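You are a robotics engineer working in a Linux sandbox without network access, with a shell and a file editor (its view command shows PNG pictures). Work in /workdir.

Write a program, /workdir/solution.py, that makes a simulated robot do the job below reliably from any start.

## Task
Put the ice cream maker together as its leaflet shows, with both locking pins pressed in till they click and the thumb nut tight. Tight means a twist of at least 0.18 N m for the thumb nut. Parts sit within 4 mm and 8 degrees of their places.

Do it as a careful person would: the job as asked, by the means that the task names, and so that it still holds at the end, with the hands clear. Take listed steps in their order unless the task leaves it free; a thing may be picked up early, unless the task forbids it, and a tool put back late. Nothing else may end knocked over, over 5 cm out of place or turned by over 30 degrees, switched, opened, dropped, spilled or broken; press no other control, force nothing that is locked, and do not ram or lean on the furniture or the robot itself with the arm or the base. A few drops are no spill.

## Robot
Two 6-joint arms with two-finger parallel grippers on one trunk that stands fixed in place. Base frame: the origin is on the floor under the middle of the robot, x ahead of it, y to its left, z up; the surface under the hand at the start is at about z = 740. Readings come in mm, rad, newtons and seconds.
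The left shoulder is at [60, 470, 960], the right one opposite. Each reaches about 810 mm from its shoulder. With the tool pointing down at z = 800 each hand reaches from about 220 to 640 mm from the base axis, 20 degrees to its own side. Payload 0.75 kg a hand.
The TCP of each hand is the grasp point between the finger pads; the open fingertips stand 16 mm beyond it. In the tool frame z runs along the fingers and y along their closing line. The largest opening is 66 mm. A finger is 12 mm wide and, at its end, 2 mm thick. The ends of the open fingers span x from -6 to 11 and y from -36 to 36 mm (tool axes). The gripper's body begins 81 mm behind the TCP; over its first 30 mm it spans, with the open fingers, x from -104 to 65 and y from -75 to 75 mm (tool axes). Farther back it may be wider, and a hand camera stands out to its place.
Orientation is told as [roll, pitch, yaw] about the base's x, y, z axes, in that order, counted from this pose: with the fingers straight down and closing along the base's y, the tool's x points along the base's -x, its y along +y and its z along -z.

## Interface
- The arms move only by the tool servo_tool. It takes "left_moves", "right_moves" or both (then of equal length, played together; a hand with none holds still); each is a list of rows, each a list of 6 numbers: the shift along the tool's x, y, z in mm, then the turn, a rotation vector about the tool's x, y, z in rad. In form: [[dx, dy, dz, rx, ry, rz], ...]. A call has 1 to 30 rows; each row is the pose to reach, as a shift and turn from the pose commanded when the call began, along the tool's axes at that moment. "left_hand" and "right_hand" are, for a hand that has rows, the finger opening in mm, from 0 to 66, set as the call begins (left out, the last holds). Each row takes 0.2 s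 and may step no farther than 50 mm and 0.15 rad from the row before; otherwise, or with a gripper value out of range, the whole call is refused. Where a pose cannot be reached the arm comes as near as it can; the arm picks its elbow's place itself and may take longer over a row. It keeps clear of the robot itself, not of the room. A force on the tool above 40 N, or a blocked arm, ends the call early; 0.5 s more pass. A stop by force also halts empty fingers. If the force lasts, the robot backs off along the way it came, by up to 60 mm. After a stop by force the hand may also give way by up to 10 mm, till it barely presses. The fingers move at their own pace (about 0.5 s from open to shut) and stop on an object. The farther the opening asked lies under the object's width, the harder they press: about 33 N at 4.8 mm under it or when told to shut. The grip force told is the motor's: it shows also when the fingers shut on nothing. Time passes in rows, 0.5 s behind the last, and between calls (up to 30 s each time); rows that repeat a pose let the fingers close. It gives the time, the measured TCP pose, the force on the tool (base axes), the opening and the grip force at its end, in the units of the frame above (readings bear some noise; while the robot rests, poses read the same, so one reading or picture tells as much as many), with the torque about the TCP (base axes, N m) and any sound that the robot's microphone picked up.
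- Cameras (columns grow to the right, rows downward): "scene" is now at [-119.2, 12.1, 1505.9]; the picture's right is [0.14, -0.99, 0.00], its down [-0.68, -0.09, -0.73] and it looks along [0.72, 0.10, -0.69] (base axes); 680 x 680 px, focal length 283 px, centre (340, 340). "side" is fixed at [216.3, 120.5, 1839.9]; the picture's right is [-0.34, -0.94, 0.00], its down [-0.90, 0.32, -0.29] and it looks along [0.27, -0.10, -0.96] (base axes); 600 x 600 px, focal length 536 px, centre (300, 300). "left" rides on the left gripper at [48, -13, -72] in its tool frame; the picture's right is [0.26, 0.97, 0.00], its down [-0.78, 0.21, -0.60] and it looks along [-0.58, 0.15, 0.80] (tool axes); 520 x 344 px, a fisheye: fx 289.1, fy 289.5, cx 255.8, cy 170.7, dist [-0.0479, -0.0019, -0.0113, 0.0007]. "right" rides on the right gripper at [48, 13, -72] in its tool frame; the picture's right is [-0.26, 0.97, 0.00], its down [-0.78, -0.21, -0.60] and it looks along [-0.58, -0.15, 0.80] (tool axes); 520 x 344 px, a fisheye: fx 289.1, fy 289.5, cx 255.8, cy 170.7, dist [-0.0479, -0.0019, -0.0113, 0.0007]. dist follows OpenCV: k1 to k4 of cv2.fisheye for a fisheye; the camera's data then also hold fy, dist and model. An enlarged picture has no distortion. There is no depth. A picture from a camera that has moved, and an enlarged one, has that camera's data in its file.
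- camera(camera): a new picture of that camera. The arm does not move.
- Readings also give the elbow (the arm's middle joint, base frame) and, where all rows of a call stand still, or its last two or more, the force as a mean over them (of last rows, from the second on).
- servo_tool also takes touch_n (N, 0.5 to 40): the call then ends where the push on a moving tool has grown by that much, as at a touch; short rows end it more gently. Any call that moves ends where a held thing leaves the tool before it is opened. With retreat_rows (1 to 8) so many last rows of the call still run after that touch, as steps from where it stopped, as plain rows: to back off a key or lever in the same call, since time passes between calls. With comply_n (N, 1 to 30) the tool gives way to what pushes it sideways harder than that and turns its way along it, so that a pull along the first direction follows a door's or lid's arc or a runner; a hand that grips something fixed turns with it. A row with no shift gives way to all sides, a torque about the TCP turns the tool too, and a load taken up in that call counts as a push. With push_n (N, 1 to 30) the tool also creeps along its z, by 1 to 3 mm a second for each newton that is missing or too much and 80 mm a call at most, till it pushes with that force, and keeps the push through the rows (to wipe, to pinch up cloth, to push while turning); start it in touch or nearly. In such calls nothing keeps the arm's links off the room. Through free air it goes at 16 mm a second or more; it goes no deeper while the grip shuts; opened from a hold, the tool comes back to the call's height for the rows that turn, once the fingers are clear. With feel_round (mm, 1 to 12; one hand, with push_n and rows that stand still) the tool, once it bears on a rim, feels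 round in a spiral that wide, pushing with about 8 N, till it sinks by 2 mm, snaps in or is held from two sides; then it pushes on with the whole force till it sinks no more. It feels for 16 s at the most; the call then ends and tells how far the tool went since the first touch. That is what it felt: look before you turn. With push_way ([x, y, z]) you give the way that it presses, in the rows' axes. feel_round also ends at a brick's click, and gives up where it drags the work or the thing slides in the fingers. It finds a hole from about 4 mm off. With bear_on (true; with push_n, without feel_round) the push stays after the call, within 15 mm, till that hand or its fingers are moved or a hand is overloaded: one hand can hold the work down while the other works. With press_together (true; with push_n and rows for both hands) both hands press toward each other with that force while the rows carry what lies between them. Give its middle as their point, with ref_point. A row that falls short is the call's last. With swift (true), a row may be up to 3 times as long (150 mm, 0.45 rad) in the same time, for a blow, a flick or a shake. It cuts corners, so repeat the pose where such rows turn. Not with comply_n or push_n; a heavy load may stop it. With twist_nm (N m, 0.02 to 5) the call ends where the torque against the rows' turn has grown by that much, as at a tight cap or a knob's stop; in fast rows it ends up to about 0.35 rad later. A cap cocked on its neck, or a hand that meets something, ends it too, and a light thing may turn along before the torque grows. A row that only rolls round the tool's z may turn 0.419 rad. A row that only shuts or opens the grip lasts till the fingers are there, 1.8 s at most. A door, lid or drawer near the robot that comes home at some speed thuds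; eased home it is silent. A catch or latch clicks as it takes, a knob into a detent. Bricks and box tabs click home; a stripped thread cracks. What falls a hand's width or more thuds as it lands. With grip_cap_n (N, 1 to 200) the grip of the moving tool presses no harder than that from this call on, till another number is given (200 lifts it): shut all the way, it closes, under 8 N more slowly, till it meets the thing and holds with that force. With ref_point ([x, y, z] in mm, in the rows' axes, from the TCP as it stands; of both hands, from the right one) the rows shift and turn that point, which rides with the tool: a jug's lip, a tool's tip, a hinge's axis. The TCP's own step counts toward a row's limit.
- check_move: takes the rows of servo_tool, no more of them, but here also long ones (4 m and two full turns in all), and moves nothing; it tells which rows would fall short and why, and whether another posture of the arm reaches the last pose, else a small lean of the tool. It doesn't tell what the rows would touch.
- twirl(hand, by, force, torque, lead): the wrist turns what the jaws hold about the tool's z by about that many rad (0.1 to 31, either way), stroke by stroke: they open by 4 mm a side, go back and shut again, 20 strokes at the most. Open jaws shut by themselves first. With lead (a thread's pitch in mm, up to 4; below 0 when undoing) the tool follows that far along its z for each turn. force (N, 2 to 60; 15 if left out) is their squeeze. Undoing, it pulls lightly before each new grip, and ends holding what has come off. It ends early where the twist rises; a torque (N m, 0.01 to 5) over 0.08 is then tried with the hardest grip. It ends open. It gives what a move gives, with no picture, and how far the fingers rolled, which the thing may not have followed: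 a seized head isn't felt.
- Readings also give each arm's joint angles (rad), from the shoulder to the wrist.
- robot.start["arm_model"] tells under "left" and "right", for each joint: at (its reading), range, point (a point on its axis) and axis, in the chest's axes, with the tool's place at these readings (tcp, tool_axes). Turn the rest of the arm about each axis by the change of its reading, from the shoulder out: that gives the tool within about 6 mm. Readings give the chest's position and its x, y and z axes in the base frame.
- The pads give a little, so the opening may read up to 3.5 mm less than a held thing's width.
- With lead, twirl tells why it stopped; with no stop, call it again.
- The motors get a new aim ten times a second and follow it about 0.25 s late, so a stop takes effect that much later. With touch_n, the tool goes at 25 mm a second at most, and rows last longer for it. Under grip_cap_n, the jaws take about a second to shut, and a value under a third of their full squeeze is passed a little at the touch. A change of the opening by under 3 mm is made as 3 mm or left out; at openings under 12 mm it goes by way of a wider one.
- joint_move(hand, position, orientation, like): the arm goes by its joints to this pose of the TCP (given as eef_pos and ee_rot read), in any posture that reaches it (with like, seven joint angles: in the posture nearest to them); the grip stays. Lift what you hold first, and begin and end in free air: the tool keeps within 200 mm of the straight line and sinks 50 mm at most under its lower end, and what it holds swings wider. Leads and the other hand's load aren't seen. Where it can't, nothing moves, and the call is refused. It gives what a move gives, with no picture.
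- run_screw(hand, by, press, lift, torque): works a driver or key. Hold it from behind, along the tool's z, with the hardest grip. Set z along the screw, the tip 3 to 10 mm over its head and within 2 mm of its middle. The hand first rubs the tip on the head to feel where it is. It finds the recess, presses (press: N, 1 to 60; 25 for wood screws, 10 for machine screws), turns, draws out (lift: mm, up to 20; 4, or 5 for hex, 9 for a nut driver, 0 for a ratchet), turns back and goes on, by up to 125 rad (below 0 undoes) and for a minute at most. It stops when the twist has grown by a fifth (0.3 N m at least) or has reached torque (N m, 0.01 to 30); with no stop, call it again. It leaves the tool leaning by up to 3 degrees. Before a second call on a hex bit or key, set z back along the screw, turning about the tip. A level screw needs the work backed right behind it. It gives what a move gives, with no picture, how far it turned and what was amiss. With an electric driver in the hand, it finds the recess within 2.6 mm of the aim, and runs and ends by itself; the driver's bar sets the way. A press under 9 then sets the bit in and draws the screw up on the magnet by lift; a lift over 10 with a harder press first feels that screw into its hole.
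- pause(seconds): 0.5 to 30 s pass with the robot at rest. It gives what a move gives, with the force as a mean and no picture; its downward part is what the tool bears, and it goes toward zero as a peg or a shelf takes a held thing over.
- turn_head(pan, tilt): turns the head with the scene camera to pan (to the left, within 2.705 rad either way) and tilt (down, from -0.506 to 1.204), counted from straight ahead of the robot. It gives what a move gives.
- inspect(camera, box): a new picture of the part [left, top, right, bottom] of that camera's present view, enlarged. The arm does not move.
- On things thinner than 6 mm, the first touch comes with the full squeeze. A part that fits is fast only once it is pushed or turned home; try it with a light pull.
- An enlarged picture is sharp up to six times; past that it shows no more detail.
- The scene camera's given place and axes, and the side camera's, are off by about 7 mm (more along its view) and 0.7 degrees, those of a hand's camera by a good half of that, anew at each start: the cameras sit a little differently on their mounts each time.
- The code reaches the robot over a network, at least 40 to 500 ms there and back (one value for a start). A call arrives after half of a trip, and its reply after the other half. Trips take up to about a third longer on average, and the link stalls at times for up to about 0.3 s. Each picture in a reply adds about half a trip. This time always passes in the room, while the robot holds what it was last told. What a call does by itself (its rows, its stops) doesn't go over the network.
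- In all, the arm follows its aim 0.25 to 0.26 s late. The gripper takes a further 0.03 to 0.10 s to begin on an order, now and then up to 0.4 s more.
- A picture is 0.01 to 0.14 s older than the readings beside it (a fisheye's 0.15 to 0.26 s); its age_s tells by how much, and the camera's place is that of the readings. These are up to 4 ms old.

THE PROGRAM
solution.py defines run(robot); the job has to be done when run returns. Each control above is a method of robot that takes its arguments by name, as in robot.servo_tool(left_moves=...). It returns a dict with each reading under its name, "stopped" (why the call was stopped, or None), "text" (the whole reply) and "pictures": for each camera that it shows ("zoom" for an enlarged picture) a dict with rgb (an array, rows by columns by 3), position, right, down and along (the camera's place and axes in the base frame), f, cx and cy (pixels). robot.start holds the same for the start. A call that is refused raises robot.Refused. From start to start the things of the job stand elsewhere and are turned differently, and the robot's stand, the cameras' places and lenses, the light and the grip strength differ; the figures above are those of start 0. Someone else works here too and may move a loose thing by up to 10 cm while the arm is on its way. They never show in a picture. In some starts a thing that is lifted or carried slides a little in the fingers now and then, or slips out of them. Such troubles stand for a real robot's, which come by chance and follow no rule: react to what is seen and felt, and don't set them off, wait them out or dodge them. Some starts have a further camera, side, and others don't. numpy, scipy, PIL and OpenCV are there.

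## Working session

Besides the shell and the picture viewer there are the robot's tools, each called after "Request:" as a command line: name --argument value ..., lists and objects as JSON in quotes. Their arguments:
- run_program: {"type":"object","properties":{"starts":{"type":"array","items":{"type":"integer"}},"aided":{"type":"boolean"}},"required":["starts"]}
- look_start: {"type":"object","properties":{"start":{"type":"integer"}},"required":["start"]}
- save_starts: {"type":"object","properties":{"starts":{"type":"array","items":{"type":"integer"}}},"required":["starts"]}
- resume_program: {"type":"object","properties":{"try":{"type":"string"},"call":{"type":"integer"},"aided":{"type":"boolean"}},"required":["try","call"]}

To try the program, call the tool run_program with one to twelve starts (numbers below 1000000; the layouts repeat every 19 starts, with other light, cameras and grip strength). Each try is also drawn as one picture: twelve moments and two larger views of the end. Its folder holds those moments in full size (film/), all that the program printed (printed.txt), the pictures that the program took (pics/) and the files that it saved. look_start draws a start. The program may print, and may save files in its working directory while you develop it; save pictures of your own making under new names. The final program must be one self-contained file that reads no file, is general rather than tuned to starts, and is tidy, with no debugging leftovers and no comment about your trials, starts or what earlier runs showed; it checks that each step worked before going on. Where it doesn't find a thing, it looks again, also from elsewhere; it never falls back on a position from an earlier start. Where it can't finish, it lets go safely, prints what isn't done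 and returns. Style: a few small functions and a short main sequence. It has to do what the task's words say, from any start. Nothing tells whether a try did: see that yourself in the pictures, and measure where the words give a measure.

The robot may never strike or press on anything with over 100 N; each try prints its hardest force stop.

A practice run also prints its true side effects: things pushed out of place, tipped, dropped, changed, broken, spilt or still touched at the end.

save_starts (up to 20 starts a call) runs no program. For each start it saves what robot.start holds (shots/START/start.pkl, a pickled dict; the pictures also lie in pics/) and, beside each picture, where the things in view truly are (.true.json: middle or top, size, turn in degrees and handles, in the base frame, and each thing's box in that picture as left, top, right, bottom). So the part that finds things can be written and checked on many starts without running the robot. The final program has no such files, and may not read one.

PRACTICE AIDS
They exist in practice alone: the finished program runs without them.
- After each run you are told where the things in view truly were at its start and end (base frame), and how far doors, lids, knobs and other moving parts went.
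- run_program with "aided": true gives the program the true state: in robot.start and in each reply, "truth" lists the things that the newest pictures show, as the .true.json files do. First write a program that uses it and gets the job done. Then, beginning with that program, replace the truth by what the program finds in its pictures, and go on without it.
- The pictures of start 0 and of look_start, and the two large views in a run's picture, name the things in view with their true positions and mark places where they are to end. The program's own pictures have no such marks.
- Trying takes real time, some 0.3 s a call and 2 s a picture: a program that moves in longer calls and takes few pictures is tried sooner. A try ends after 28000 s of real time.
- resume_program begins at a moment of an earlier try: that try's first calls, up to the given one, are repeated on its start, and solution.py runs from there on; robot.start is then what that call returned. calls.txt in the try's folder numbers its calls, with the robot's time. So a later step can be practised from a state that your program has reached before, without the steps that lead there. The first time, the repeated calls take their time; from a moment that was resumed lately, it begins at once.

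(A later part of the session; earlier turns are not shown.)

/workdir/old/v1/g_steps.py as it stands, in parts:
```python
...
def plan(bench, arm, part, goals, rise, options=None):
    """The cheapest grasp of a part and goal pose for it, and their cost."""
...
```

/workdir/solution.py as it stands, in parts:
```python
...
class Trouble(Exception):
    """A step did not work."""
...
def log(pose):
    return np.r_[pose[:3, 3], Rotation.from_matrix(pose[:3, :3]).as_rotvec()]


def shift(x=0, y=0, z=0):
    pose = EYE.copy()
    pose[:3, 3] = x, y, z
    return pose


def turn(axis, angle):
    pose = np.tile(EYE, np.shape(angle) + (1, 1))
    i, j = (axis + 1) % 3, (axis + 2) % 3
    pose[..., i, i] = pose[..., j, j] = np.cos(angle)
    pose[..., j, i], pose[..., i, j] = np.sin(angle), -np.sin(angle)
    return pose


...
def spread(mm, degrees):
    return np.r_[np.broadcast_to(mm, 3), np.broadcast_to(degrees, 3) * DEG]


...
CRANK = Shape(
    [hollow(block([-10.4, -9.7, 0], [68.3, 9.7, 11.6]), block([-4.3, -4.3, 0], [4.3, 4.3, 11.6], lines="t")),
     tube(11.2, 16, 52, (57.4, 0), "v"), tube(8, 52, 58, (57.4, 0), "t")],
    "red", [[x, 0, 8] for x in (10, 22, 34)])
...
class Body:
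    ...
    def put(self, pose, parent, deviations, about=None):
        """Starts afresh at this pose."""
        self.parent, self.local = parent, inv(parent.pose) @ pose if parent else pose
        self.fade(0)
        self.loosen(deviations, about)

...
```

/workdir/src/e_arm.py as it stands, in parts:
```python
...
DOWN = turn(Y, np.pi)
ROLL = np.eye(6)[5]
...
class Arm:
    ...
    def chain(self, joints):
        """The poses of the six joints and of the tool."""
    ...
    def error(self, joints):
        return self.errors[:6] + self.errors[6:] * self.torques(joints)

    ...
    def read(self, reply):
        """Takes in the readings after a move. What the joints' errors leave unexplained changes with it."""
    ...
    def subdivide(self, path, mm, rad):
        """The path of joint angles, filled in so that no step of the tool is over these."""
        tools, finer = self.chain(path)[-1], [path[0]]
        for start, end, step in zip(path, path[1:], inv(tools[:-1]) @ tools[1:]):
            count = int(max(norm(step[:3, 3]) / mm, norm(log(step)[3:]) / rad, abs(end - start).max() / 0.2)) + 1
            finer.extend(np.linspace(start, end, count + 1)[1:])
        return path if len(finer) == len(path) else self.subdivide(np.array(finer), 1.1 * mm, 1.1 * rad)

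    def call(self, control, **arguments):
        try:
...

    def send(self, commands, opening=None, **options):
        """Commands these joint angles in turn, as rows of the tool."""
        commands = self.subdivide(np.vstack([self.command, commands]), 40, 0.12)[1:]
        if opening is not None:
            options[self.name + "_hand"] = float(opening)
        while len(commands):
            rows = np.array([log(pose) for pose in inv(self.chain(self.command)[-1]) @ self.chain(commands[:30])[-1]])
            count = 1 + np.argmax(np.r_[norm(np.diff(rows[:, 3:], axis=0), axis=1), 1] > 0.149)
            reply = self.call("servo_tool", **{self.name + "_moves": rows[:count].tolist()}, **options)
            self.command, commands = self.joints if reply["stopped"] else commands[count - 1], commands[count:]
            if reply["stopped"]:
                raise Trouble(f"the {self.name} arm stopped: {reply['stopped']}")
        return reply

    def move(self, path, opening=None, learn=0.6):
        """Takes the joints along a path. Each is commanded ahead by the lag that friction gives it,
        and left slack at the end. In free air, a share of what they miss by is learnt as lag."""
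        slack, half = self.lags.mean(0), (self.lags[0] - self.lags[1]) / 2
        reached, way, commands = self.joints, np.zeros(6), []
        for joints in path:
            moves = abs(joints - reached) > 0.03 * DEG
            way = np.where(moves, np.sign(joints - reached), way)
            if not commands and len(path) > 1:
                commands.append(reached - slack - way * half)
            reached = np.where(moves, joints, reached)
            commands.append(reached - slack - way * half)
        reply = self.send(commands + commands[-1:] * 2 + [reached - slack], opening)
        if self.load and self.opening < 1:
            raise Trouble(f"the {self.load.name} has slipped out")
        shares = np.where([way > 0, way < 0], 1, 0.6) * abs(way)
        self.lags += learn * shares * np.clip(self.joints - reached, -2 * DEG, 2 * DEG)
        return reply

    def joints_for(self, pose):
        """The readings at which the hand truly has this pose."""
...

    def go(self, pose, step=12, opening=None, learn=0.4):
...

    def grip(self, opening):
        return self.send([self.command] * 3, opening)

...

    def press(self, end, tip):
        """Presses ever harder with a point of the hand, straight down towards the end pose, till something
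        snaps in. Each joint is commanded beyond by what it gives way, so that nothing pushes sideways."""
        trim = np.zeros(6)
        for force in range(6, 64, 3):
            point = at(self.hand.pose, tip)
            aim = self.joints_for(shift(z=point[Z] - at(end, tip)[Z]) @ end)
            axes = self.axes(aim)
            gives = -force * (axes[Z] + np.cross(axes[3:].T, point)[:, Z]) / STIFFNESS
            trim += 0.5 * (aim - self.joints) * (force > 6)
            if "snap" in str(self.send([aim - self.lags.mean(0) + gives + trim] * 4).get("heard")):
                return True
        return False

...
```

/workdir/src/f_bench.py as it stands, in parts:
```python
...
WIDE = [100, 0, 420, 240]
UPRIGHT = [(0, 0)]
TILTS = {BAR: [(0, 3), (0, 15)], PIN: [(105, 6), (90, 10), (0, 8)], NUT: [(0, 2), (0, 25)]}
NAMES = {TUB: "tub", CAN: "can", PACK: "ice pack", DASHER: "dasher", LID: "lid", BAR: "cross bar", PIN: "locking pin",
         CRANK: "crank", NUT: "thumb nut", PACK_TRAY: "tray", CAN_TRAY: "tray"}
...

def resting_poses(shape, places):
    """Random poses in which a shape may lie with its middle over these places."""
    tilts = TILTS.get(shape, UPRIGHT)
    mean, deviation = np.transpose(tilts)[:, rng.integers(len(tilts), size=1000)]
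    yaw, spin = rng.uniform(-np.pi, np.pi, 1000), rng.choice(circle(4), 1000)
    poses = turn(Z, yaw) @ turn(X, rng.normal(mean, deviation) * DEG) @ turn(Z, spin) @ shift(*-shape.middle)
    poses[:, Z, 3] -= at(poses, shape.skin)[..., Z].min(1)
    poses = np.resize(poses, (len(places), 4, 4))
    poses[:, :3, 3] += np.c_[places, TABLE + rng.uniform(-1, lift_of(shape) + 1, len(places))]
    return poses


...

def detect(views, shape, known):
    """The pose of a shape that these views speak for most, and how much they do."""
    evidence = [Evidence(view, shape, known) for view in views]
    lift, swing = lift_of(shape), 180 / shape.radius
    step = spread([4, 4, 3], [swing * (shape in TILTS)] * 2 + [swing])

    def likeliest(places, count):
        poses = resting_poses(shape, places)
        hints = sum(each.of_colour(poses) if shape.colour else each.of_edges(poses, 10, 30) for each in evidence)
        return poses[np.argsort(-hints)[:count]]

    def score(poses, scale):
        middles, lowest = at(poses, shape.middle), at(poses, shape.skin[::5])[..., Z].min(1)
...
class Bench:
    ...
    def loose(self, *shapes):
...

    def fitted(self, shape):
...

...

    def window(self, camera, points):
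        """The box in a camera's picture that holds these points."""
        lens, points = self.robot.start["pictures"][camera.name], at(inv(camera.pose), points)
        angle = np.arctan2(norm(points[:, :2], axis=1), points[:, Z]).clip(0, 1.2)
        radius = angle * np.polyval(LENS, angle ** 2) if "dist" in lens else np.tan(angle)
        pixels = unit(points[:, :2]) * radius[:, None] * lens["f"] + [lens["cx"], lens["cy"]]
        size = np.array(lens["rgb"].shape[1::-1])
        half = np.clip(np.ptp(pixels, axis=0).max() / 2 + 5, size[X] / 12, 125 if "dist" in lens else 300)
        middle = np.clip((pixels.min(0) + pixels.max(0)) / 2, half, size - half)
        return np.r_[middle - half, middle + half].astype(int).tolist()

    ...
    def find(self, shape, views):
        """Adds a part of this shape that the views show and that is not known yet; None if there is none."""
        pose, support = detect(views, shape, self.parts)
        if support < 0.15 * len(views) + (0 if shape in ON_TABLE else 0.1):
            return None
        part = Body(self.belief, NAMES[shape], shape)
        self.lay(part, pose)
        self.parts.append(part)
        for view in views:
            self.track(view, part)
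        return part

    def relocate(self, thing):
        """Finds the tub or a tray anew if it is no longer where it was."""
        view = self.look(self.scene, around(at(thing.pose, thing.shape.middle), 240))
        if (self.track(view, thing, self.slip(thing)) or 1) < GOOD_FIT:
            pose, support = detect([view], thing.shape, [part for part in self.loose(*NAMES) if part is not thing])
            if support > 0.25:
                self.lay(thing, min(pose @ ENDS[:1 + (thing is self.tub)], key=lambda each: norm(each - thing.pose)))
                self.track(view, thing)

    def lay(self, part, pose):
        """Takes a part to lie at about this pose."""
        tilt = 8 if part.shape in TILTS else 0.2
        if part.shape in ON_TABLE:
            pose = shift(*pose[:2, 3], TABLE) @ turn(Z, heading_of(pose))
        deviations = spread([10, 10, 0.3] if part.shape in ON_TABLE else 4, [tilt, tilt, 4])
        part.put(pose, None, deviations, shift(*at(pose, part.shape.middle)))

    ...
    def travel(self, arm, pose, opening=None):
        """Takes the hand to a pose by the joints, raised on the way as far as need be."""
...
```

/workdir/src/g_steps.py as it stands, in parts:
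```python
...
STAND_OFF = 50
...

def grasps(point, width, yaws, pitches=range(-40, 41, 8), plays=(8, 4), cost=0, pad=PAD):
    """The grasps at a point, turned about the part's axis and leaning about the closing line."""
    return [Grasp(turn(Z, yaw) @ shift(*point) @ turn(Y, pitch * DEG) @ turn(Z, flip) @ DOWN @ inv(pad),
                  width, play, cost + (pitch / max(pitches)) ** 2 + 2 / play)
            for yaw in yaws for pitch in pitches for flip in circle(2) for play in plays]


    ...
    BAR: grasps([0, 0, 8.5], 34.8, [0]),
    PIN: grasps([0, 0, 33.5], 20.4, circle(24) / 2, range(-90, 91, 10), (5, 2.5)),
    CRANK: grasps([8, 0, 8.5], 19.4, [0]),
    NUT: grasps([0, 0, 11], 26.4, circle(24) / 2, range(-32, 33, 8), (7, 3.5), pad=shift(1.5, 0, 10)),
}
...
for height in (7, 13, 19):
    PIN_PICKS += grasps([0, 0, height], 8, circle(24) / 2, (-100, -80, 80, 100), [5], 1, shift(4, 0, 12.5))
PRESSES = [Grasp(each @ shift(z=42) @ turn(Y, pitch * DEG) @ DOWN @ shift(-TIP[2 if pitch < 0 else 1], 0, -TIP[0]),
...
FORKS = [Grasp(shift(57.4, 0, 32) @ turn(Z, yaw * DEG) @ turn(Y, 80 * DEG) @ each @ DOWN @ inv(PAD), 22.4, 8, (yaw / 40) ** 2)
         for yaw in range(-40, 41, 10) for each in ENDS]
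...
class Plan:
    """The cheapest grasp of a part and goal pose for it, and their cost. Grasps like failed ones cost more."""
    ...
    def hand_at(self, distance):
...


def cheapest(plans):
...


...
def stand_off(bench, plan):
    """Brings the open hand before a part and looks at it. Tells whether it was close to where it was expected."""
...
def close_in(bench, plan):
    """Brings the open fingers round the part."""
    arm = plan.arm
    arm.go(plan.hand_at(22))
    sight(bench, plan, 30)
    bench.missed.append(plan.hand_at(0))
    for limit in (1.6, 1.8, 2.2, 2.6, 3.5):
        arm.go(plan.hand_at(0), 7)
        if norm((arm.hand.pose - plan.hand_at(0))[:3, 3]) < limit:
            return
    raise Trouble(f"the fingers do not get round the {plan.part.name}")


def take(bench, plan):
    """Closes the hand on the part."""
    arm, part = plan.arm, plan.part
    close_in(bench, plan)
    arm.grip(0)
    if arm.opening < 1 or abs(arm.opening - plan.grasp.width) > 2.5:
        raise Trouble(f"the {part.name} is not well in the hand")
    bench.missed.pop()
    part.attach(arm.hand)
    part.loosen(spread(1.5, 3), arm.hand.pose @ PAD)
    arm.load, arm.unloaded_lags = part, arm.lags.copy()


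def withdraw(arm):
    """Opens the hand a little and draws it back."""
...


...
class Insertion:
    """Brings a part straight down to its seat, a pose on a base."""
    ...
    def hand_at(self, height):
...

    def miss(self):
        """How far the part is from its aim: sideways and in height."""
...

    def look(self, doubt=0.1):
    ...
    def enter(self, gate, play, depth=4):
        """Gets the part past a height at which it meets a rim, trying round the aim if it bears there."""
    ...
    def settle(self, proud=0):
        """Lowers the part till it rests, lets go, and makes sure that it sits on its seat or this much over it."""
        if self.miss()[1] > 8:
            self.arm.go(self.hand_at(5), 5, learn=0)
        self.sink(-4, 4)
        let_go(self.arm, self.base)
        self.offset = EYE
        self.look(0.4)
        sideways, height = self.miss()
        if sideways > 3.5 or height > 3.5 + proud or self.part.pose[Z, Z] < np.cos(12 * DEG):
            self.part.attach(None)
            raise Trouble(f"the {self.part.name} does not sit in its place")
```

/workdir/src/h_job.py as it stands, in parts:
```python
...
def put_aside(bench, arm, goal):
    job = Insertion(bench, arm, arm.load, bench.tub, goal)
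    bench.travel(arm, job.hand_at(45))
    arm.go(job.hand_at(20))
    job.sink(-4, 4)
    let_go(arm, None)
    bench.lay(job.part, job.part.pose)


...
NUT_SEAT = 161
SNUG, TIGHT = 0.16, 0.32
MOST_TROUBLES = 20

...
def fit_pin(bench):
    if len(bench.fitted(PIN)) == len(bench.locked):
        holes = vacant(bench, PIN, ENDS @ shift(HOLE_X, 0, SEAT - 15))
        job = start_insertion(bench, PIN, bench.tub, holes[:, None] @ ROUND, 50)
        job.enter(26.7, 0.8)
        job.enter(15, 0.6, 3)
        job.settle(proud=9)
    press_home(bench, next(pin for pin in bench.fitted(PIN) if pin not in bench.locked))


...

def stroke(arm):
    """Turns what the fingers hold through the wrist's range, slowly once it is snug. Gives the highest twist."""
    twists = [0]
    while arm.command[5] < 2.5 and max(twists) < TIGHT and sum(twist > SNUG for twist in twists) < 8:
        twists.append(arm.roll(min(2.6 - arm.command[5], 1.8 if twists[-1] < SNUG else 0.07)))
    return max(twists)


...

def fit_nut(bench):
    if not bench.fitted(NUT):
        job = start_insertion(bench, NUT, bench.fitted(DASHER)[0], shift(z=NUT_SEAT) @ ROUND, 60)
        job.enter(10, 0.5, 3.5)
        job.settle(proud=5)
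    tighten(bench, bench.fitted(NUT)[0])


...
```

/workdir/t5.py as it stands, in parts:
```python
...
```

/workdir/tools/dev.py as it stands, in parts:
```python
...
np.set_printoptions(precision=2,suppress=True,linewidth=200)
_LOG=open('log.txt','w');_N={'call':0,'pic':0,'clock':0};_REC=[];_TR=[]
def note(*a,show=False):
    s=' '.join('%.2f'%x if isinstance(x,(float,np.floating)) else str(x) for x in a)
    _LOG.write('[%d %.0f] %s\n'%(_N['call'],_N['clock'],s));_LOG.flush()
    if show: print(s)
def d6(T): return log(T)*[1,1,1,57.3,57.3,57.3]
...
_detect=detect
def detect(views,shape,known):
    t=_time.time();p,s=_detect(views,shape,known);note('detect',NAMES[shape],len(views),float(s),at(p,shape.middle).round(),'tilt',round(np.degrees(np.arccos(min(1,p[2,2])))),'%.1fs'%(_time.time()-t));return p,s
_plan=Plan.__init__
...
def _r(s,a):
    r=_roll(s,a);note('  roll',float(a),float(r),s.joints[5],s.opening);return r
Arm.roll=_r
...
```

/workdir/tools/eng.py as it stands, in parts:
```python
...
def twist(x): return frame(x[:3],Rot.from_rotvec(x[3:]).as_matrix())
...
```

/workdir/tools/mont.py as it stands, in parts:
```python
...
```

```bash
cd /workdir && python3 tools/mont.py 2 700 runs/026_start41/v072.jpg runs/026_start41/v073.jpg; ls runs/026_start41/film
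```

```text
00_636s.png
01_708s.png
02_747s.png
03_838s.png
04_931s.png
05_981s.png
06_1088s.png
07_1145s.png
08_1271s.png
09_1411s.png
10_1489s.png
11_1579s.png
```

```bash
cd /workdir && python3 - <<'E'
import re
def sub(f,a,b,n=1):
    s=open(f).read();assert s.count(a)>=1,(f,a);open(f,'w').write(s.replace(a,b) if n==0 else s.replace(a,b,n))
def between(f,a,b,new):
    s=open(f).read();i=s.index(a);j=s.index(b,i);open(f,'w').write(s[:i]+new+s[j:])
f='src/e_arm.py'
between(f,'    def send(self','    def move(self','''    def play(self, rows, command, **options):
        """Plays rows of the tool that end at these joint angles."""
        reply = self.call("servo_tool", **{self.name + "_moves": rows.tolist()}, **options)
        self.command = self.joints if reply["stopped"] else command
        if reply["stopped"]:
            raise Trouble(f"the {self.name} arm stopped: {reply['stopped']}")
        return reply

    def send(self, commands, opening=None):
        """Commands these joint angles in turn."""
        commands = self.subdivide(np.vstack([self.command, commands]), 40, 0.12)[1:]
        options = {} if opening is None else {self.name + "_hand": float(opening)}
        while len(commands):
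            rows = np.array([log(pose) for pose in inv(self.chain(self.command)[-1]) @ self.chain(commands[:30])[-1]])
            count = 1 + np.argmax(np.r_[norm(np.diff(rows[:, 3:], axis=0), axis=1), 1] > 0.149)
            reply, commands = self.play(rows[:count], commands[count - 1], **options), commands[count:]
        return reply

''')
between(f,'    def grip(self','    def press(self','''    def home_in(self, pose):
        """Goes to a pose again and again till the hand is near enough."""
        for limit in (1.8, 1.6, 1.8, 2.2, 2.6, 3.5):
            if norm((self.hand.pose - pose)[:3, 3]) < limit:
                return
            self.go(pose, 7, learn=0.5)
        raise Trouble(f"the {self.name} hand does not get to its place")

    def grip(self, opening):
        return self.send([self.command] * 3, opening)

    def roll(self, angle):
        """Turns the last joint alone to this angle. Gives the twist against it at the end, in N m."""
        calls = 1 + int(abs(angle - self.command[5]) / 2.8)
        by = (angle - self.command[5]) / calls
        shares = np.r_[np.linspace(0, 1, 2 + int(abs(by) / 0.3))[1:], 1, 1]
        for _ in range(calls):
            reply = self.play(np.outer(shares, by * ROLL), self.command + by * ROLL)
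        return -self.chain(self.joints)[-1][:3, Z] @ reply[self.name + "_ft_torque"]

''')
f='src/g_steps.py'
between(f,'    for limit in (1.6','\n\ndef take(','    arm.home_in(plan.hand_at(0))\n')
sub(f,'pitches=range(-40, 41, 8)','pitches=range(-56, 57, 8)')
sub(f,'cost + (pitch / max(pitches)) ** 2 + 2 / play','cost + 2 * (pitch / max(pitches)) ** 2 + 2 / play')
sub(f,'range(-90, 91, 10), (5, 2.5)),','range(-90, 91, 10), (5, 2.5), -0.5, shift(3.5, 0, 11)),')
sub(f,'range(-32, 33, 8), (7, 3.5)','range(-48, 49, 8), (7, 3.5)')
sub(f,'(-100, -80, 80, 100), [5], 1, shift','(-100, -80, 80, 100), [5], 0, shift')
sub(f,'sideways > 3.5 or','sideways > 3.5 + proud / 3 or')
f='src/h_job.py'
sub(f,'bench.lay(job.part, job.part.pose)','bench.lay(job.part, goal)')
sub(f,'job.enter(15, 0.6, 3)','job.enter(15, 0.6, 4.3)')
sub(f,'SNUG, TIGHT = 0.16, 0.32\n','NUT_LEAD = 1\nSWING = 2.6\nSNUG, TIGHT, FIRM = 0.1, 0.22, 0.28\n')
between(f,'def stroke(arm)','def fit_nut(','''def hold_crank(bench, arm):
    """Sets the fingers loosely round the crank's handle, so that it cannot turn."""
    crank, = bench.fitted(CRANK)
    fork = cheapest([Plan(bench, arm, crank, crank.pose[None], 0, FORKS)])
    stand_off(bench, fork)
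    close_in(bench, fork)
    arm.grip(fork.grasp.width + 2)


def over_nut(job, height=0):
    """The hand's pose at the start of a stroke, with the fingertips well clear of the crank."""
    joints = np.r_[job.arm.joints_for(job.base.pose @ job.seat @ shift(z=21.5 + height) @ DOWN)[:5], -SWING]
    return job.arm.chain(joints + job.arm.error(joints))[-1] @ job.arm.hand.local


def stroke(arm, free, friction):
    """Turns the nut at once by the angle that surely runs free, then step by step. Gives the highest twist."""
    arm.grip(0)
    if abs(arm.opening - 26) > 3:
        raise Trouble("the thumb nut is not between the fingers")
    twists = [arm.roll(min(free - SWING, SWING)) - friction if free > 0.5 else 0]
    while arm.command[5] < SWING - 0.2 and max(twists) < FIRM and sum(twist > SNUG for twist in twists) < 8:
        twists.append(arm.roll(arm.command[5] + (0.4 if twists[-1] < SNUG else 0.07)) - friction)
    arm.grip(35)
    return max(twists)


def tighten(bench, nut):
    """Screws the nut down till two strokes have met the twist that is asked for."""
    arm, holder = bench.arms
    hold_crank(bench, holder)
    job = Insertion(bench, arm, nut, nut.parent, nut.parent.pose @ shift(z=NUT_SEAT))
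    bench.travel(arm, over_nut(job, 50), 35)
    job.look()
    friction = np.mean([arm.roll(angle - SWING) for angle in (0.4, 0.8, 1.2, 1.6)])
    free, twists = (job.miss()[1] - 2.5) * 2 * np.pi / NUT_LEAD, []
    arm.roll(-SWING)
    for height in (25, 12, 5):
        arm.go(over_nut(job, height), 8, learn=0.7)
    while len(twists) < 14 and sum(twist > TIGHT for twist in twists) < 2:
        arm.roll(-SWING)
        arm.home_in(over_nut(job))
        twists.append(stroke(arm, free - 2 * SWING * len(twists), friction))
    arm.go(arm.hand.pose @ shift(z=-STAND_OFF))
    withdraw(holder)
    nut.put(job.base.pose @ job.seat, job.base, spread([0.5, 0.5, 2], 1))
    job.look()
    if max(twists) < TIGHT or job.miss()[1] > 2:
        raise Trouble("the thumb nut is not tight")
    bench.locked.append(nut)


''')
f='src/f_bench.py'
sub(f,'UPRIGHT = [(0, 0)]\n','UPRIGHT, FALLEN = [(0, 0)], [(0, 12), (90, 8)]\n')
sub(f,'''def resting_poses(shape, places):
    """Random poses in which a shape may lie with its middle over these places."""
    tilts = TILTS.get(shape, UPRIGHT)
''','''def resting_poses(shape, tilts, places):
    """Random poses of a shape with its middle over these places; each tilt is a mean and a deviation in degrees."""
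''')
sub(f,'def detect(views, shape, known):','def detect(views, shape, tilts, known):')
sub(f,'[swing * (shape in TILTS)]','[swing * (tilts != UPRIGHT)]')
sub(f,'resting_poses(shape, places)\n        hints','resting_poses(shape, tilts, places)\n        hints')
sub(f,'''    def window(self''','''    def tilts(self, shape):
        """How a part may lean; one that has been lost may have fallen over."""
        return TILTS.get(shape, UPRIGHT) + FALLEN * (shape in self.last_seen)

    def window(self''')
sub(f,'detect(views, shape, self.parts)','detect(views, shape, self.tilts(shape), self.parts)')
sub(f,'''            pose, support = detect([view], thing.shape, [part for part in self.loose(*NAMES) if part is not thing])
''','''            others = [part for part in self.loose(*NAMES) if part is not thing]
            pose, support = detect([view], thing.shape, UPRIGHT, others)
''')
sub(f,'tilt = 8 if part.shape in TILTS else 0.2','tilt = 0.2 if self.tilts(part.shape) == UPRIGHT else 8')
f='tools/dev.py'
sub(f,'''def detect(views,shape,known):
    t=_time.time();p,s=_detect(views,shape,known)''','''def detect(views,shape,*a):
    t=_time.time();p,s=_detect(views,shape,*a)''')
sub(f,"_LOG.write('[%d %.0f] %s\\n'%(_N['call'],_N['clock'],s))","_LOG.write('[%d %.0f %.0f] %s\\n'%(_N['call'],_N['clock'],_time.time()-_T0,s))")
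sub(f,"_LOG=open(","_T0=_time.time();_LOG=open(")
sub(f,"note('  roll',float(a),float(r),s.joints[5],s.opening)","note('  roll',float(a),float(r),s.joints[5],s.opening,s.hand.pose[:3,3].round(1))")
E
python3 tools/build.py tools/dev.py e1.py && python3 t5.py && python3 -m py_compile solution.py
```

```text
014_start41 [139.14  61.75  13.55] [ 0.33 -0.93 -0.15]
 direct 16.308198821251327 20.4 30.4 [410.3    6.27] 1.2715914249420166
 direct 16.553248501318976 20.4 30.4 [212.65 -24.31] 2.8886497020721436
 aside 3.9281229516400358 8 18 [-74.94  15.06  16.38] [-0.11 -0.07 -0.99] 3.999030590057373
   then 4.567476295301399 30.4 [ 0.16 -0.07 -0.98] [-0.58 -0.79 -0.18]
   then 4.681290420440493 30.4 [ 0.1  -0.19 -0.98] [ 0.86 -0.47 -0.17]
014_start41 [ 3.83 16.09 21.25] [ 0.84 -0.54  0.08]
 direct 16.487492792656507 20.4 25.4 [410.3    6.27] 1.8901777267456055
 direct 16.71085506347792 20.4 30.4 [212.65 -24.31] 3.8197710514068604
 aside 3.424866029143495 8 18 [-74.97  14.99  16.4 ] [-0.32 -0.31 -0.9 ] 5.266976594924927
   then 2.659707297115985 30.4 [ 0.57  0.29 -0.77] [-0.27 -0.71 -0.64]
   then 3.1379901942834576 30.4 [ 0.57  0.29 -0.77] [-0.45 -0.62 -0.64]
014_start42 [ 32.19 -22.81  16.7 ] [ 0.64 -0.77  0.05]
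 direct 12.351255154505667 20.4 25.4 [213.67  -4.7 ] 2.0366733074188232
 direct 10.71720355338293 20.4 25.4 [411.33  25.81] 3.3244078159332275
 aside 2.3092278901327883 8 18 [  0.01 -60.02  16.1 ] [-0.06  0.11 -0.99] 4.5428595542907715
   then 3.570079405023272 30.4 [ 0.44  0.24 -0.87] [-0.31 -0.81 -0.5 ]
   then 2.9647024981224197 30.4 [ 0.56  0.31 -0.77] [-0.28 -0.71 -0.64]
014_start42 [ 93.03 -28.78  23.64] [ 0.02 -0.22  0.98]
 direct 2.1771664736492853 20.4 30.4 [213.67  -4.7 ] 2.036346435546875
 direct 2.318684046458678 20.4 30.4 [411.33  25.81] 3.190781593322754
 aside 3.636665573387877 20.4 25.4 [-75.14 -15.06  16.25] [ 0.24 -0.57 -0.79] 14.319214344024658
   then 3.7805703363339616 30.4 [ 0.15 -0.48 -0.87] [ 0.86 -0.09 -0.5 ]
   then 3.1518814101468537 30.4 [ 0.19 -0.61 -0.77] [-0.28 -0.71 -0.64]
```

Request:
run_program --starts '[53,54,56,61]'

```text
start 53: the program ran to its end; ended at 839 s after 429 calls; force stops 1, the hardest at 44 N; side effects: none; picture: runs/027_start53/film.png
truly, at the start (base frame, mm): ice cream tub middle [476.0, 23.0, 818.0], turned -87.0 degrees; ice pack middle [623.0, 296.0, 802.0], turned 66.0 degrees; ice pack middle [656.0, 379.0, 802.0], turned 167.0 degrees; ice pack middle [555.0, 275.0, 808.0], turned 0.0 degrees; ice pack middle [555.0, 215.0, 808.0], turned 0.0 degrees; cream can middle [535.0, -185.0, 803.0], turned -90.0 degrees; dasher middle [535.0, -305.0, 831.0], turned -90.0 degrees; cream can lid middle [410.0, -180.0, 757.0], turned -90.0 degrees; cross bar middle [338.0, 380.0, 761.0], turned -70.0 degrees; hand crank middle [392.0, -272.0, 775.0], turned 78.0 degrees; locking pin middle [556.0, 393.0, 756.0], turned -94.0 degrees; locking pin middle [431.0, 303.0, 756.0], turned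 136.0 degrees; thumb nut middle [341.0, 164.0, 751.0], turned 23.0 degrees; cream can tray middle [470.0, -245.0, 753.0], turned -90.0 degrees; ice pack tray middle [470.0, 305.0, 755.0], turned -90.0 degrees
truly, at the end (base frame, mm): ice cream tub middle [325.0, 9.0, 818.0], turned -76.0 degrees; ice pack middle [373.0, -21.0, 816.0], turned 59.0 degrees; ice pack middle [354.0, 57.0, 816.0], turned 149.0 degrees; ice pack middle [276.0, 37.0, 816.0], turned -121.0 degrees; ice pack middle [296.0, -39.0, 816.0], turned -31.0 degrees; cream can middle [325.0, 9.0, 811.0], turned -65.0 degrees; dasher middle [325.0, 10.0, 843.0], turned -76.0 degrees; cream can lid middle [325.0, 10.0, 873.0], turned -25.0 degrees; cross bar middle [324.0, 11.0, 896.0], turned 104.0 degrees; hand crank middle [392.0, -272.0, 775.0], turned 78.0 degrees; locking pin middle [553.0, 395.0, 754.0], turned 41.0 degrees; locking pin middle [454.0, 331.0, 757.0], turned 135.0 degrees; thumb nut middle [340.0, 163.0, 751.0], turned 23.0 degrees
Trying again: the locking pin is not well in the hand
  at call 335
Trying again: the left hand does not get to its place
  at call 356
Trying again: the locking pin is not well in the hand
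  at call 374
Trying again: the locking pin is not well in the hand
  at call 389
Trying again: the left arm stopped: stopped in row 5 (left hand): the force on the tool passed its limit at 44 N (the readings are from after the stop); the commanded pose is now the measured one
  at call 405
Trying again: the locking pin is not well in the hand
  at call 421
Not fitted: locking pin, crank, thumb nut
calls 429 pics 117 clock 838.20 real 1629

start 54: the program ran to its end; ended at 986 s after 541 calls; force stops 6, the hardest at 47 N; side effects: none; picture: runs/027_start54/film.png
truly, at the start (base frame, mm): ice cream tub middle [416.0, 28.0, 818.0], turned 157.0 degrees; ice pack middle [603.0, 377.0, 802.0], turned -63.0 degrees; ice pack middle [597.0, 291.0, 802.0], turned 36.0 degrees; ice pack middle [505.0, 275.0, 808.0], turned 0.0 degrees; ice pack middle [505.0, 215.0, 808.0], turned 0.0 degrees; cream can middle [461.0, -209.0, 803.0], turned 52.0 degrees; dasher middle [485.0, -305.0, 831.0], turned -90.0 degrees; cream can lid middle [360.0, -180.0, 757.0], turned -90.0 degrees; cross bar middle [335.0, 305.0, 765.0], turned -90.0 degrees; hand crank middle [337.0, -305.0, 775.0], turned 92.0 degrees; locking pin middle [288.0, 367.0, 756.0], turned -177.0 degrees; locking pin middle [255.0, 344.0, 749.0], turned -69.0 degrees; thumb nut middle [430.0, 265.0, 754.0], turned 81.0 degrees; cream can tray middle [420.0, -245.0, 753.0], turned -90.0 degrees; ice pack tray middle [420.0, 305.0, 755.0], turned -90.0 degrees
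truly, at the end (base frame, mm): ice cream tub middle [314.0, 6.0, 818.0], turned 162.0 degrees; ice pack middle [364.0, 30.0, 816.0], turned -63.0 degrees; ice pack middle [262.0, -18.0, 816.0], turned -63.0 degrees; ice pack middle [288.0, 55.0, 816.0], turned 27.0 degrees; ice pack middle [338.0, -45.0, 816.0], turned 27.0 degrees; cream can middle [313.0, 6.0, 811.0], turned 86.0 degrees; dasher middle [313.0, 7.0, 843.0], turned -108.0 degrees; cream can lid middle [313.0, 7.0, 873.0], turned -75.0 degrees; cross bar middle [313.0, 6.0, 896.0], turned 162.0 degrees; hand crank middle [336.0, -305.0, 775.0], turned 92.0 degrees; locking pin middle [288.0, 367.0, 756.0], turned -179.0 degrees; locking pin middle [409.0, -25.0, 894.0], turned -4.0 degrees; thumb nut middle [429.0, 265.0, 754.0], turned 81.0 degrees; ice pack tray middle [419.0, 305.0, 755.0], turned -90.0 degrees
Trying again: the right arm stopped: stopped in row 4 (right hand): the force on the tool passed its limit at 40 N (the readings are from after the stop); the commanded pose is now the measured one
  at call 375
Trying again: the right arm stopped: stopped in row 3 (right hand): the force on the tool passed its limit at 47 N (the readings are from after the stop); the commanded pose is now the measured one
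  at call 407
Trying again: the right arm stopped: stopped in row 4 (right hand): the force on the tool passed its limit at 40 N (the readings are from after the stop); the commanded pose is now the measured one
  at call 437
Trying again: the right arm stopped: stopped in row 3 (right hand): the force on the tool passed its limit at 40 N (the readings are from after the stop); the commanded pose is now the measured one
  at call 470
Trying again: the right arm stopped: stopped in row 3 (right hand): the force on the tool passed its limit at 44 N (the readings are from after the stop); the commanded pose is now the measured one
  at call 500
Trying again: the right arm stopped: stopped in row 3 (right hand): the force on the tool passed its limit at 42 N (the readings are from after the stop); the commanded pose is now the measured one
  at call 533
Not fitted: locking pin, crank, thumb nut
calls 541 pics 125 clock 985.60 real 2018

start 56: the program ran to its end; ended at 348 s after 115 calls; force stops 0; side effects: ic can on the floor; picture: runs/027_start56/film.png
truly, at the start (base frame, mm): ice cream tub middle [424.0, 48.0, 818.0], turned -11.0 degrees; ice pack middle [463.0, 381.0, 808.0], turned 127.0 degrees; ice pack middle [608.0, 312.0, 802.0], turned 155.0 degrees; ice pack middle [505.0, 275.0, 808.0], turned 0.0 degrees; ice pack middle [505.0, 215.0, 808.0], turned 0.0 degrees; cream can middle [589.0, -200.0, 797.0], turned -72.0 degrees; dasher middle [458.0, -301.0, 831.0], turned -95.0 degrees; cream can lid middle [343.0, -167.0, 757.0], turned -95.0 degrees; cross bar middle [335.0, 305.0, 765.0], turned -90.0 degrees; hand crank middle [369.0, -283.0, 775.0], turned -168.0 degrees; locking pin middle [401.0, 393.0, 756.0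], turned -123.0 degrees; locking pin middle [415.0, 305.0, 767.0], turned 180.0 degrees; thumb nut middle [442.0, 244.0, 754.0], turned -42.0 degrees; cream can tray middle [398.0, -236.0, 753.0], turned -95.0 degrees; ice pack tray middle [420.0, 305.0, 755.0], turned -90.0 degrees
truly, at the end (base frame, mm): ice cream tub middle [312.0, 9.0, 818.0], turned -7.0 degrees; ice pack middle [463.0, 381.0, 808.0], turned 127.0 degrees; ice pack middle [608.0, 312.0, 802.0], turned 155.0 degrees; ice pack middle [505.0, 275.0, 808.0], turned 0.0 degrees; ice pack middle [505.0, 215.0, 808.0], turned 0.0 degrees; cream can middle [1488.0, -1796.0, 36.0], turned -35.0 degrees; dasher middle [458.0, -301.0, 831.0], turned -95.0 degrees; cream can lid middle [343.0, -167.0, 757.0], turned -95.0 degrees; cross bar middle [335.0, 305.0, 765.0], turned -90.0 degrees; hand crank middle [369.0, -283.0, 775.0], turned -168.0 degrees; locking pin middle [401.0, 393.0, 756.0], turned -123.0 degrees; locking pin middle [415.0, 305.0, 767.0], turned 180.0 degrees; thumb nut middle [442.0, 244.0, 754.0], turned -42.0 degrees; ice pack tray middle [420.0, 305.0, 755.0], turned -90.0 degrees
Trying again: the right arm stopped: stopped in row 5 (right hand): the held thing left the tool; the commanded pose is now the measured one
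  at call 50
Trying again: the can is not where it was
  at call 68
Trying again: the can is not where it was
  at call 84
Trying again: the can is out of reach
  at call 97
Trying again: the can is out of reach
  at call 105
Trying again: the can is out of reach
  at call 110
Not fitted: can, ice pack, dasher, lid, cross bar, locking pin, crank, thumb nut
calls 115 pics 46 clock 345.40 real 553

start 61: the program ran to its end; ended at 979 s after 481 calls; force stops 3, the hardest at 40 N; side effects: none; picture: runs/027_start61/film.png
truly, at the start (base frame, mm): ice cream tub middle [488.0, 57.0, 818.0], turned -174.0 degrees; ice pack middle [653.0, 375.0, 802.0], turned -146.0 degrees; ice pack middle [470.0, 464.0, 808.0], turned -167.0 degrees; ice pack middle [448.0, 310.0, 808.0], turned 25.0 degrees; ice pack middle [555.0, 265.0, 808.0], turned 0.0 degrees; cream can middle [488.0, -185.0, 803.0], turned 32.0 degrees; dasher middle [636.0, -277.0, 825.0], turned -104.0 degrees; cream can lid middle [363.0, -174.0, 757.0], turned -84.0 degrees; cross bar middle [385.0, 355.0, 765.0], turned -90.0 degrees; hand crank middle [412.0, -288.0, 775.0], turned 159.0 degrees; locking pin middle [559.0, 325.0, 767.0], turned -97.0 degrees; locking pin middle [503.0, 333.0, 756.0], turned 38.0 degrees; thumb nut middle [553.0, 211.0, 751.0], turned -68.0 degrees; cream can tray middle [429.0, -232.0, 753.0], turned -84.0 degrees; ice pack tray middle [470.0, 355.0, 755.0], turned -90.0 degrees
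truly, at the end (base frame, mm): ice cream tub middle [317.0, 5.0, 818.0], turned -172.0 degrees; ice pack middle [362.0, -30.0, 816.0], turned -127.0 degrees; ice pack middle [353.0, 50.0, 816.0], turned 143.0 degrees; ice pack middle [274.0, 39.0, 816.0], turned 53.0 degrees; ice pack middle [284.0, -40.0, 816.0], turned -37.0 degrees; cream can middle [316.0, 6.0, 811.0], turned 67.0 degrees; dasher middle [316.0, 6.0, 843.0], turned 10.0 degrees; cream can lid middle [317.0, 6.0, 873.0], turned -60.0 degrees; cross bar middle [317.0, 5.0, 896.0], turned -172.0 degrees; hand crank middle [412.0, -288.0, 775.0], turned 159.0 degrees; locking pin middle [567.0, 329.0, 756.0], turned -97.0 degrees; locking pin middle [416.0, 19.0, 894.0], turned 62.0 degrees; thumb nut middle [553.0, 211.0, 751.0], turned -68.0 degrees; ice pack tray middle [480.0, 356.0, 755.0], turned -89.0 degrees
Trying again: the locking pin is not where it was
  at call 306
PUT ASIDE locking pin
Trying again: the locking pin is not well in the hand
  at call 404
Trying again: the locking pin is not where it was
  at call 415
Trying again: the left arm stopped: stopped in row 6 (left hand): the force on the tool passed its limit at 40 N (the readings are from after the stop); the commanded pose is now the measured one
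  at call 436
Trying again: the left arm stopped: stopped in row 6 (left hand): the force on the tool passed its limit at 40 N (the readings are from after the stop); the commanded pose is now the measured one
  at call 456
Trying again: the left arm stopped: stopped in row 6 (left hand): the force on the tool passed its limit at 40 N (the readings are from after the stop); the commanded pose is now the measured one
  at call 473
Not fitted: locking pin, crank, thumb nut
calls 481 pics 135 clock 978.20 real 1852
```

```bash
cd /workdir && awk '/CHECKPOINT 0_/{f=1} f' runs/027_start56/log.txt | cut -c1-200 | head -120
```

```text
[25 99 179] CHECKPOINT 0_25 call 25
[25 99 180] plan left tub [423.  53. 740.] cost 0.36 w 47.50 65.50 pitch 0 q [-1.   0.5  1.4 -0.   1.2  2.3] [-1.3  0.5  1.4 -0.   1.2  2.1] 0.0s
[25 99 180] plan right tub [423.  53. 740.] cost 2.16 w 47.50 65.50 pitch 32 q [ 1.3  1.   0.6 -0.6  1.5  1.5] [ 1.5  0.6  1.3 -0.6  1.3  1.9] 0.0s
[27 121 205]   move left 56 [323.  71. 939.] err [ 1.  -0.6 -3.3] w 65.90
[28 121 207]   pic 12 left f457 tub 0.65 [ 0.4  1.7  0.2 -0.1 -0.2 -0.1]
[29 124 209]   move left 2 [323.  72. 914.] err [ 1.7  1.5 -0.7] w 65.90
[30 124 211]   pic 13 left f452 tub 0.59 [-0.1  0.4 -0.   0.  -0.1 -0.1]
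[31 128 214]   move left 4 [321.  72. 891.] err [-0.9  1.6 -2. ] w 65.90
[32 129 216]   move left 1 [321.  69. 892.] err [-0.4 -1.1 -1. ] w 65.90
[33 131 219] grip left 0 48.10 27.80 [-1.6, 4.2, -0.6]
[34 136 228]   move left 17 [208.  21. 892.] err [ 9.6  2.7 -0.2] w 48.30
[35 138 230]   move left 1 [206.  20. 892.] err [-1.8 -0.5  0.1] w 58.40
[36 140 233]   move left 5 [206.  19. 937.] err [ 0.2 -0.2 -5.3] w 58.40
[38 140 236]   pic 14 left f457 tub 0.66 [-0.9 -2.1  1.8 -0.2 -0.4  2.1]
[38 140 236]   pic 15 scene f1901 tub 0.80 [ 0.2 -1.5 -0.1 -0.   0.1  0.4]
[38 140 236] plan right can [ 594. -192.  740.] cost 0.92 w 2.40 18.40 pitch 8 q [ 0.5  0.9  0.9 -0.1  1.3  1. ] [ 1.1  0.6  1.3 -0.1  1.1  1. ] 0.3s
[40 152 250]   move left 30 [ 298.  560. 1084.] err [-1.6 -0.9  2.9] w 58.40
[41 158 257]   move right 21 [ 573. -219.  895.] err [-0.5  1.7 -5.1] w 18.70
[42 158 258]   pic 16 right f613 can 0.95 [-0.7  0.2  1.7 -0.5  0.1 -0. ]
[43 161 261]   move right 2 [ 576. -220.  871.] err [-1.1  1.4 -2.4] w 18.70
[44 161 263]   pic 17 right f483 can 0.95 [-0.1  0.4 -0.3 -0.   0.  -0. ]
[45 164 267]   move right 3 [ 579. -223.  849.] err [-0.9 -0.  -3. ] w 18.70
[46 166 268]   move right 1 [ 578. -223.  847.] err [-1.2 -0.3 -5.1] w 18.70
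[47 167 270]   move right 1 [ 579. -222.  851.] err [-0.4  0.8 -0.9] w 18.70
[48 169 273] grip right 0 2.90 28.20 [-2.7, -1.6, 0.3]
[49 172 280]   move right 5 [ 578. -223.  894.] err [ -1.6  -0.3 -11.4] w 2.90
[50 174 284] TEXT servo_tool ["right joints allow a turn about the tool's z of: [1.92, -4.014]", 'stopped in row 5 (right hand): the held thing left the tool; the commanded pose is now the measured on
[50 174 284] Trouble: the right arm stopped: stopped in row 5 (right hand): the held thing left the tool; the commanded pose is now the measured one
[50 174 284] CHECKPOINT trouble_50 call 50
[52 176 289] TEXT servo_tool ["right joints allow a turn about the tool's z of: [1.92, -4.014]", 'heard: thud, thud']
[52 176 289] grip right 0 0.00 21.70 [-15.0, -8.3, -3.4]
[53 178 292]   move right 1 [ 555. -216.  973.] err [ 2.8 -0.4  3.7] w 10.10
[54 181 298]   move right 5 [ 552. -216. 1026.] err [ 3.6 -2.6  2.9] w 10.10
[55 186 304]   move right 20 [ 298. -557. 1077.] err [-1.8  3.5 -3.3] w 10.10
[57 188 307]   pic 18 scene f1094 tub 0.85 [ 0.1 -0.1  0.1  0.   0.  -0. ]
[58 188 309]   pic 19 scene f1245 tray 0.84 [ 0.  0. -0. -0.  0. -0.]
[59 188 311]   pic 20 scene f1231 tray 0.80 [-0.1  0.  -0.  -0.   0.   0. ]
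[59 188 311] CHECKPOINT 0_59 call 59
[61 196 321]   move right 17 [ 527. -205.  978.] err [ 0.5  0.1 -3.4] w 65.90
[62 196 323]   pic 22 right f339 tray 0.83 [-1.2 -1.5 -0.1 -0.2  0.1 -0. ]
[64 205 332]   move right 27 [ 549. -208.  974.] err [ 0.5 -0.2 -9.3] w 65.90
[65 205 334]   pic 23 right f339 tray 0.86 [-1.2 -0.3  0.8 -0.   0.1  0.1]
[65 205 342] detect can 3 1.04 [ 700. -212.  780.] tilt 83 8.3s
[65 205 342]   pic 21 scene f1693 can 0.71 [ 2.   0.6 -8.2 -1.9 -0.6 -0.6]
[65 205 342]   pic 22 right f339 can 0.38 [-0. -0. -0.  0. -0. -0.]
[65 205 342]   pic 23 right f339 can 0.56 [4.  4.4 0.4 0.3 0.  0.1]
[65 205 343] plan right can [ 716. -150.  766.] cost 2.86 w 2.40 18.40 pitch 24 q [ 0.1  1.1  1.1  1.8  0.9 -0.5] [ 1.   0.5  1.5  0.5  0.9 -1.3] 0.3s
[67 226 368]   move right 40 [ 675. -297.  825.] err [-0.6 -1.9 -1.4] w 18.30
[68 226 370]   pic 24 right f550 can 0.18 [-0.  0. -0.  0. -0.  0.]
[68 226 370] Trouble: the can is not where it was
[68 226 370] CHECKPOINT trouble_68 call 68
[70 230 375]   move right 1 [ 676. -297.  826.] err [ 0.3 -0.6  0.6] w 28.10
[71 233 378]   move right 5 [ 649. -338.  835.] err [ 0.7 -0.8 -2.4] w 28.10
[72 240 386]   move right 23 [ 297. -559. 1087.] err [-3.   0.7  6.7] w 28.10
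[74 241 390]   pic 25 scene f1094 tub 0.86 [ 0. -0.  0.  0.  0. -0.]
[75 241 392]   pic 26 scene f1245 tray 0.84 [ 0.  0. -0. -0.  0. -0.]
[76 241 394]   pic 27 scene f1231 tray 0.79 [-0.  0. -0. -0.  0.  0.]
[76 241 394] CHECKPOINT 0_76 call 76
[78 251 405]   move right 23 [ 589. -168.  942.] err [-0.1  1.2 -6.7] w 65.90
[79 251 406]   pic 29 right f339 tray 0.95 [-0.9  1.1 -0.2  0.1  0.1 -0. ]
[80 258 415]   move right 24 [ 610. -161.  947.] err [  0.  -0. -14.] w 65.90
[81 258 416]   pic 30 right f339 tray 0.95 [ 2.  -1.5  1.  -0.1 -0.2 -0. ]
[81 258 425] detect can 3 1.03 [ 705. -205.  791.] tilt 83 8.8s
[81 258 425]   pic 28 scene f1836 can 0.71 [ 1.1  3.8  0.5  1.2  0.2 -0.1]
[81 258 425]   pic 29 right f339 can 0.59 [-1.  -0.5 -0.3  0.1 -0.1 -0. ]
[81 258 425]   pic 30 right f339 can 0.35 [ 0. -0. -0.  0. -0. -0.]
[81 258 426] plan right can [ 717. -149.  789.] cost 1.79 w 2.40 18.40 pitch 16 q [ 0.1  1.1  1.   1.7  1.  -0.4] [ 1.1  0.5  1.5  0.1  0.9 -0.4] 0.3s
[83 279 449]   move right 33 [ 677. -299.  846.] err [-0.3 -1.8  3.1] w 18.30
[84 279 451]   pic 31 right f570 can 0.26 [-0.  0.  0.  0. -0. -0.]
[84 279 451] Trouble: the can is not where it was
[84 279 451] CHECKPOINT trouble_84 call 84
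[86 283 458]   move right 1 [ 677. -299.  846.] err [-0.2 -0.5  0.1] w 28.10
[87 286 461]   move right 5 [ 654. -340.  853.] err [-0.2  2.  -1.4] w 28.10
[88 292 467]   move right 20 [ 297. -560. 1088.] err [-2.9  0.3  7.5] w 28.10
[90 293 470]   pic 32 scene f1094 tub 0.85 [ 0. -0.  0.  0.  0. -0.]
[91 293 472]   pic 33 scene f1245 tray 0.83 [ 0.  0. -0. -0. -0. -0.]
[92 293 474]   pic 34 scene f1231 tray 0.79 [-0.  0. -0. -0. -0.  0.]
[92 293 475] CHECKPOINT 0_92 call 92
[94 303 484]   move right 23 [ 593. -169.  943.] err [-0.1  0.1 -7.5] w 65.90
[95 303 485]   pic 36 right f339 tray 0.96 [-1.   0.4 -0.2  0.1  0.1 -0. ]
[96 310 492]   move right 23 [ 603. -161.  945.] err [  0.1  -0.6 -11.4] w 65.90
[97 310 494]   pic 37 right f339 tray 0.89 [ 1.6  0.8  0.8  0.1 -0.2  0. ]
[97 310 502] detect can 3 1.03 [ 681. -317.  790.] tilt 96 8.3s
[97 310 502]   pic 35 scene f1836 can 0.69 [-0.4  0.8 -0.1 -0.2  0.5 -0.1]
[97 310 502]   pic 36 right f339 can 0.71 [ 1.6  0.5 -0.7 -0.3  0.3 -0.1]
[97 310 503]   pic 37 right f339 can 0.23 [ 0. -0. -0.  0.  0.  0.]
[97 310 503] plan right can [ 669. -374.  794.] cost 232.00 w 2.40 18.40 pitch 40 q [ 0.6  1.5  0.2 -1.   1.9  2.5] [0.8 0.6 1.5 0.8 1.1 1.3] 0.7s
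[97 310 504] plan right can [ 669. -374.  794.] cost 224.89 w 2.40 18.40 pitch 48 q [ 0.6  1.5  0.2 -0.9  1.8  2.5] [ 0.9  0.3  2.2 -1.8  0.5 -0.9] 0.6s
[97 310 504] Trouble: the can is out of reach
[97 310 504] CHECKPOINT trouble_97 call 97
[99 323 516]   move right 1 [ 602. -160.  947.] err [-0.7  0.2  2.5] w 65.90
[100 326 519]   move right 5 [ 586. -173.  990.] err [-0.2 -0.1 -2.5] w 65.90
[101 332 525]   move right 21 [ 295. -560. 1086.] err [-4.4  0.7  5.4] w 65.90
[103 333 527]   pic 38 scene f1094 tub 0.86 [ 0. -0.  0.  0.  0. -0.]
[104 333 529]   pic 39 scene f1245 tray 0.84 [ 0.  0. -0. -0. -0. -0.]
[105 333 531]   pic 40 scene f1231 tray 0.80 [-0.  0. -0. -0. -0.  0.]
[105 333 531] CHECKPOINT 0_105 call 105
[105 333 531] plan right can [ 669. -374.  794.] cost 232.05 w 2.40 18.40 pitch 40 q [ 0.6  1.5  0.2 -1.   1.9  2.5] [0.8 0.6 1.5 0.8 1.1 1.3] 0.6s
[105 333 532] plan right can [ 669. -374.  794.] cost 224.89 w 2.40 18.40 pitch 48 q [ 0.6  1.5  0.2 -0.9  1.8  2.5] [ 0.9  0.3  2.2 -1.8  0.5 -0.9] 0.6s
[105 333 532] Trouble: the can is out of reach
[105 333 532] CHECKPOINT trouble_105 call 105
[108 339 537]   pic 41 scene f1094 tub 0.87 [ 0. -0.  0.  0.  0. -0.]
[109 339 539]   pic 42 scene f1245 tray 0.84 [ 0.  0. -0. -0. -0. -0.]
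[110 339 541]   pic 43 scene f1231 tray 0.79 [-0. -0. -0. -0. -0.  0.]
[110 339 541] CHECKPOINT 0_110 call 110
[110 339 542] plan right can [ 669. -374.  794.] cost 232.09 w 2.40 18.40 pitch 40 q [ 0.6  1.5  0.2 -1.   1.9  2.5] [0.8 0.6 1.5 0.8 1.1 1.3] 0.6s
[110 339 543] plan right can [ 669. -374.  794.] cost 224.89 w 2.40 18.40 pitch 48 q [ 0.6  1.5  0.2 -0.9  1.8  2.5] [ 0.9  0.3  2.2 -1.8  0.5 -0.9] 0.7s
[110 339 543] Trouble: the can is out of reach
[110 339 543] CHECKPOINT trouble_110 call 110
[113 345 549]   pic 44 scene f1094 tub 0.86 [ 0. -0.  0.  0.  0. -0.]
[114 345 551]   pic 45 scene f1245 tray 0.85 [ 0.  0. -0. -0. -0. -0.]
[115 345 553]   pic 46 scene f1231 tray 0.80 [-0.  0. -0. -0.  0.  0.]
[115 345 553] calls 115 pics 46 clock 345.40 real 553
```

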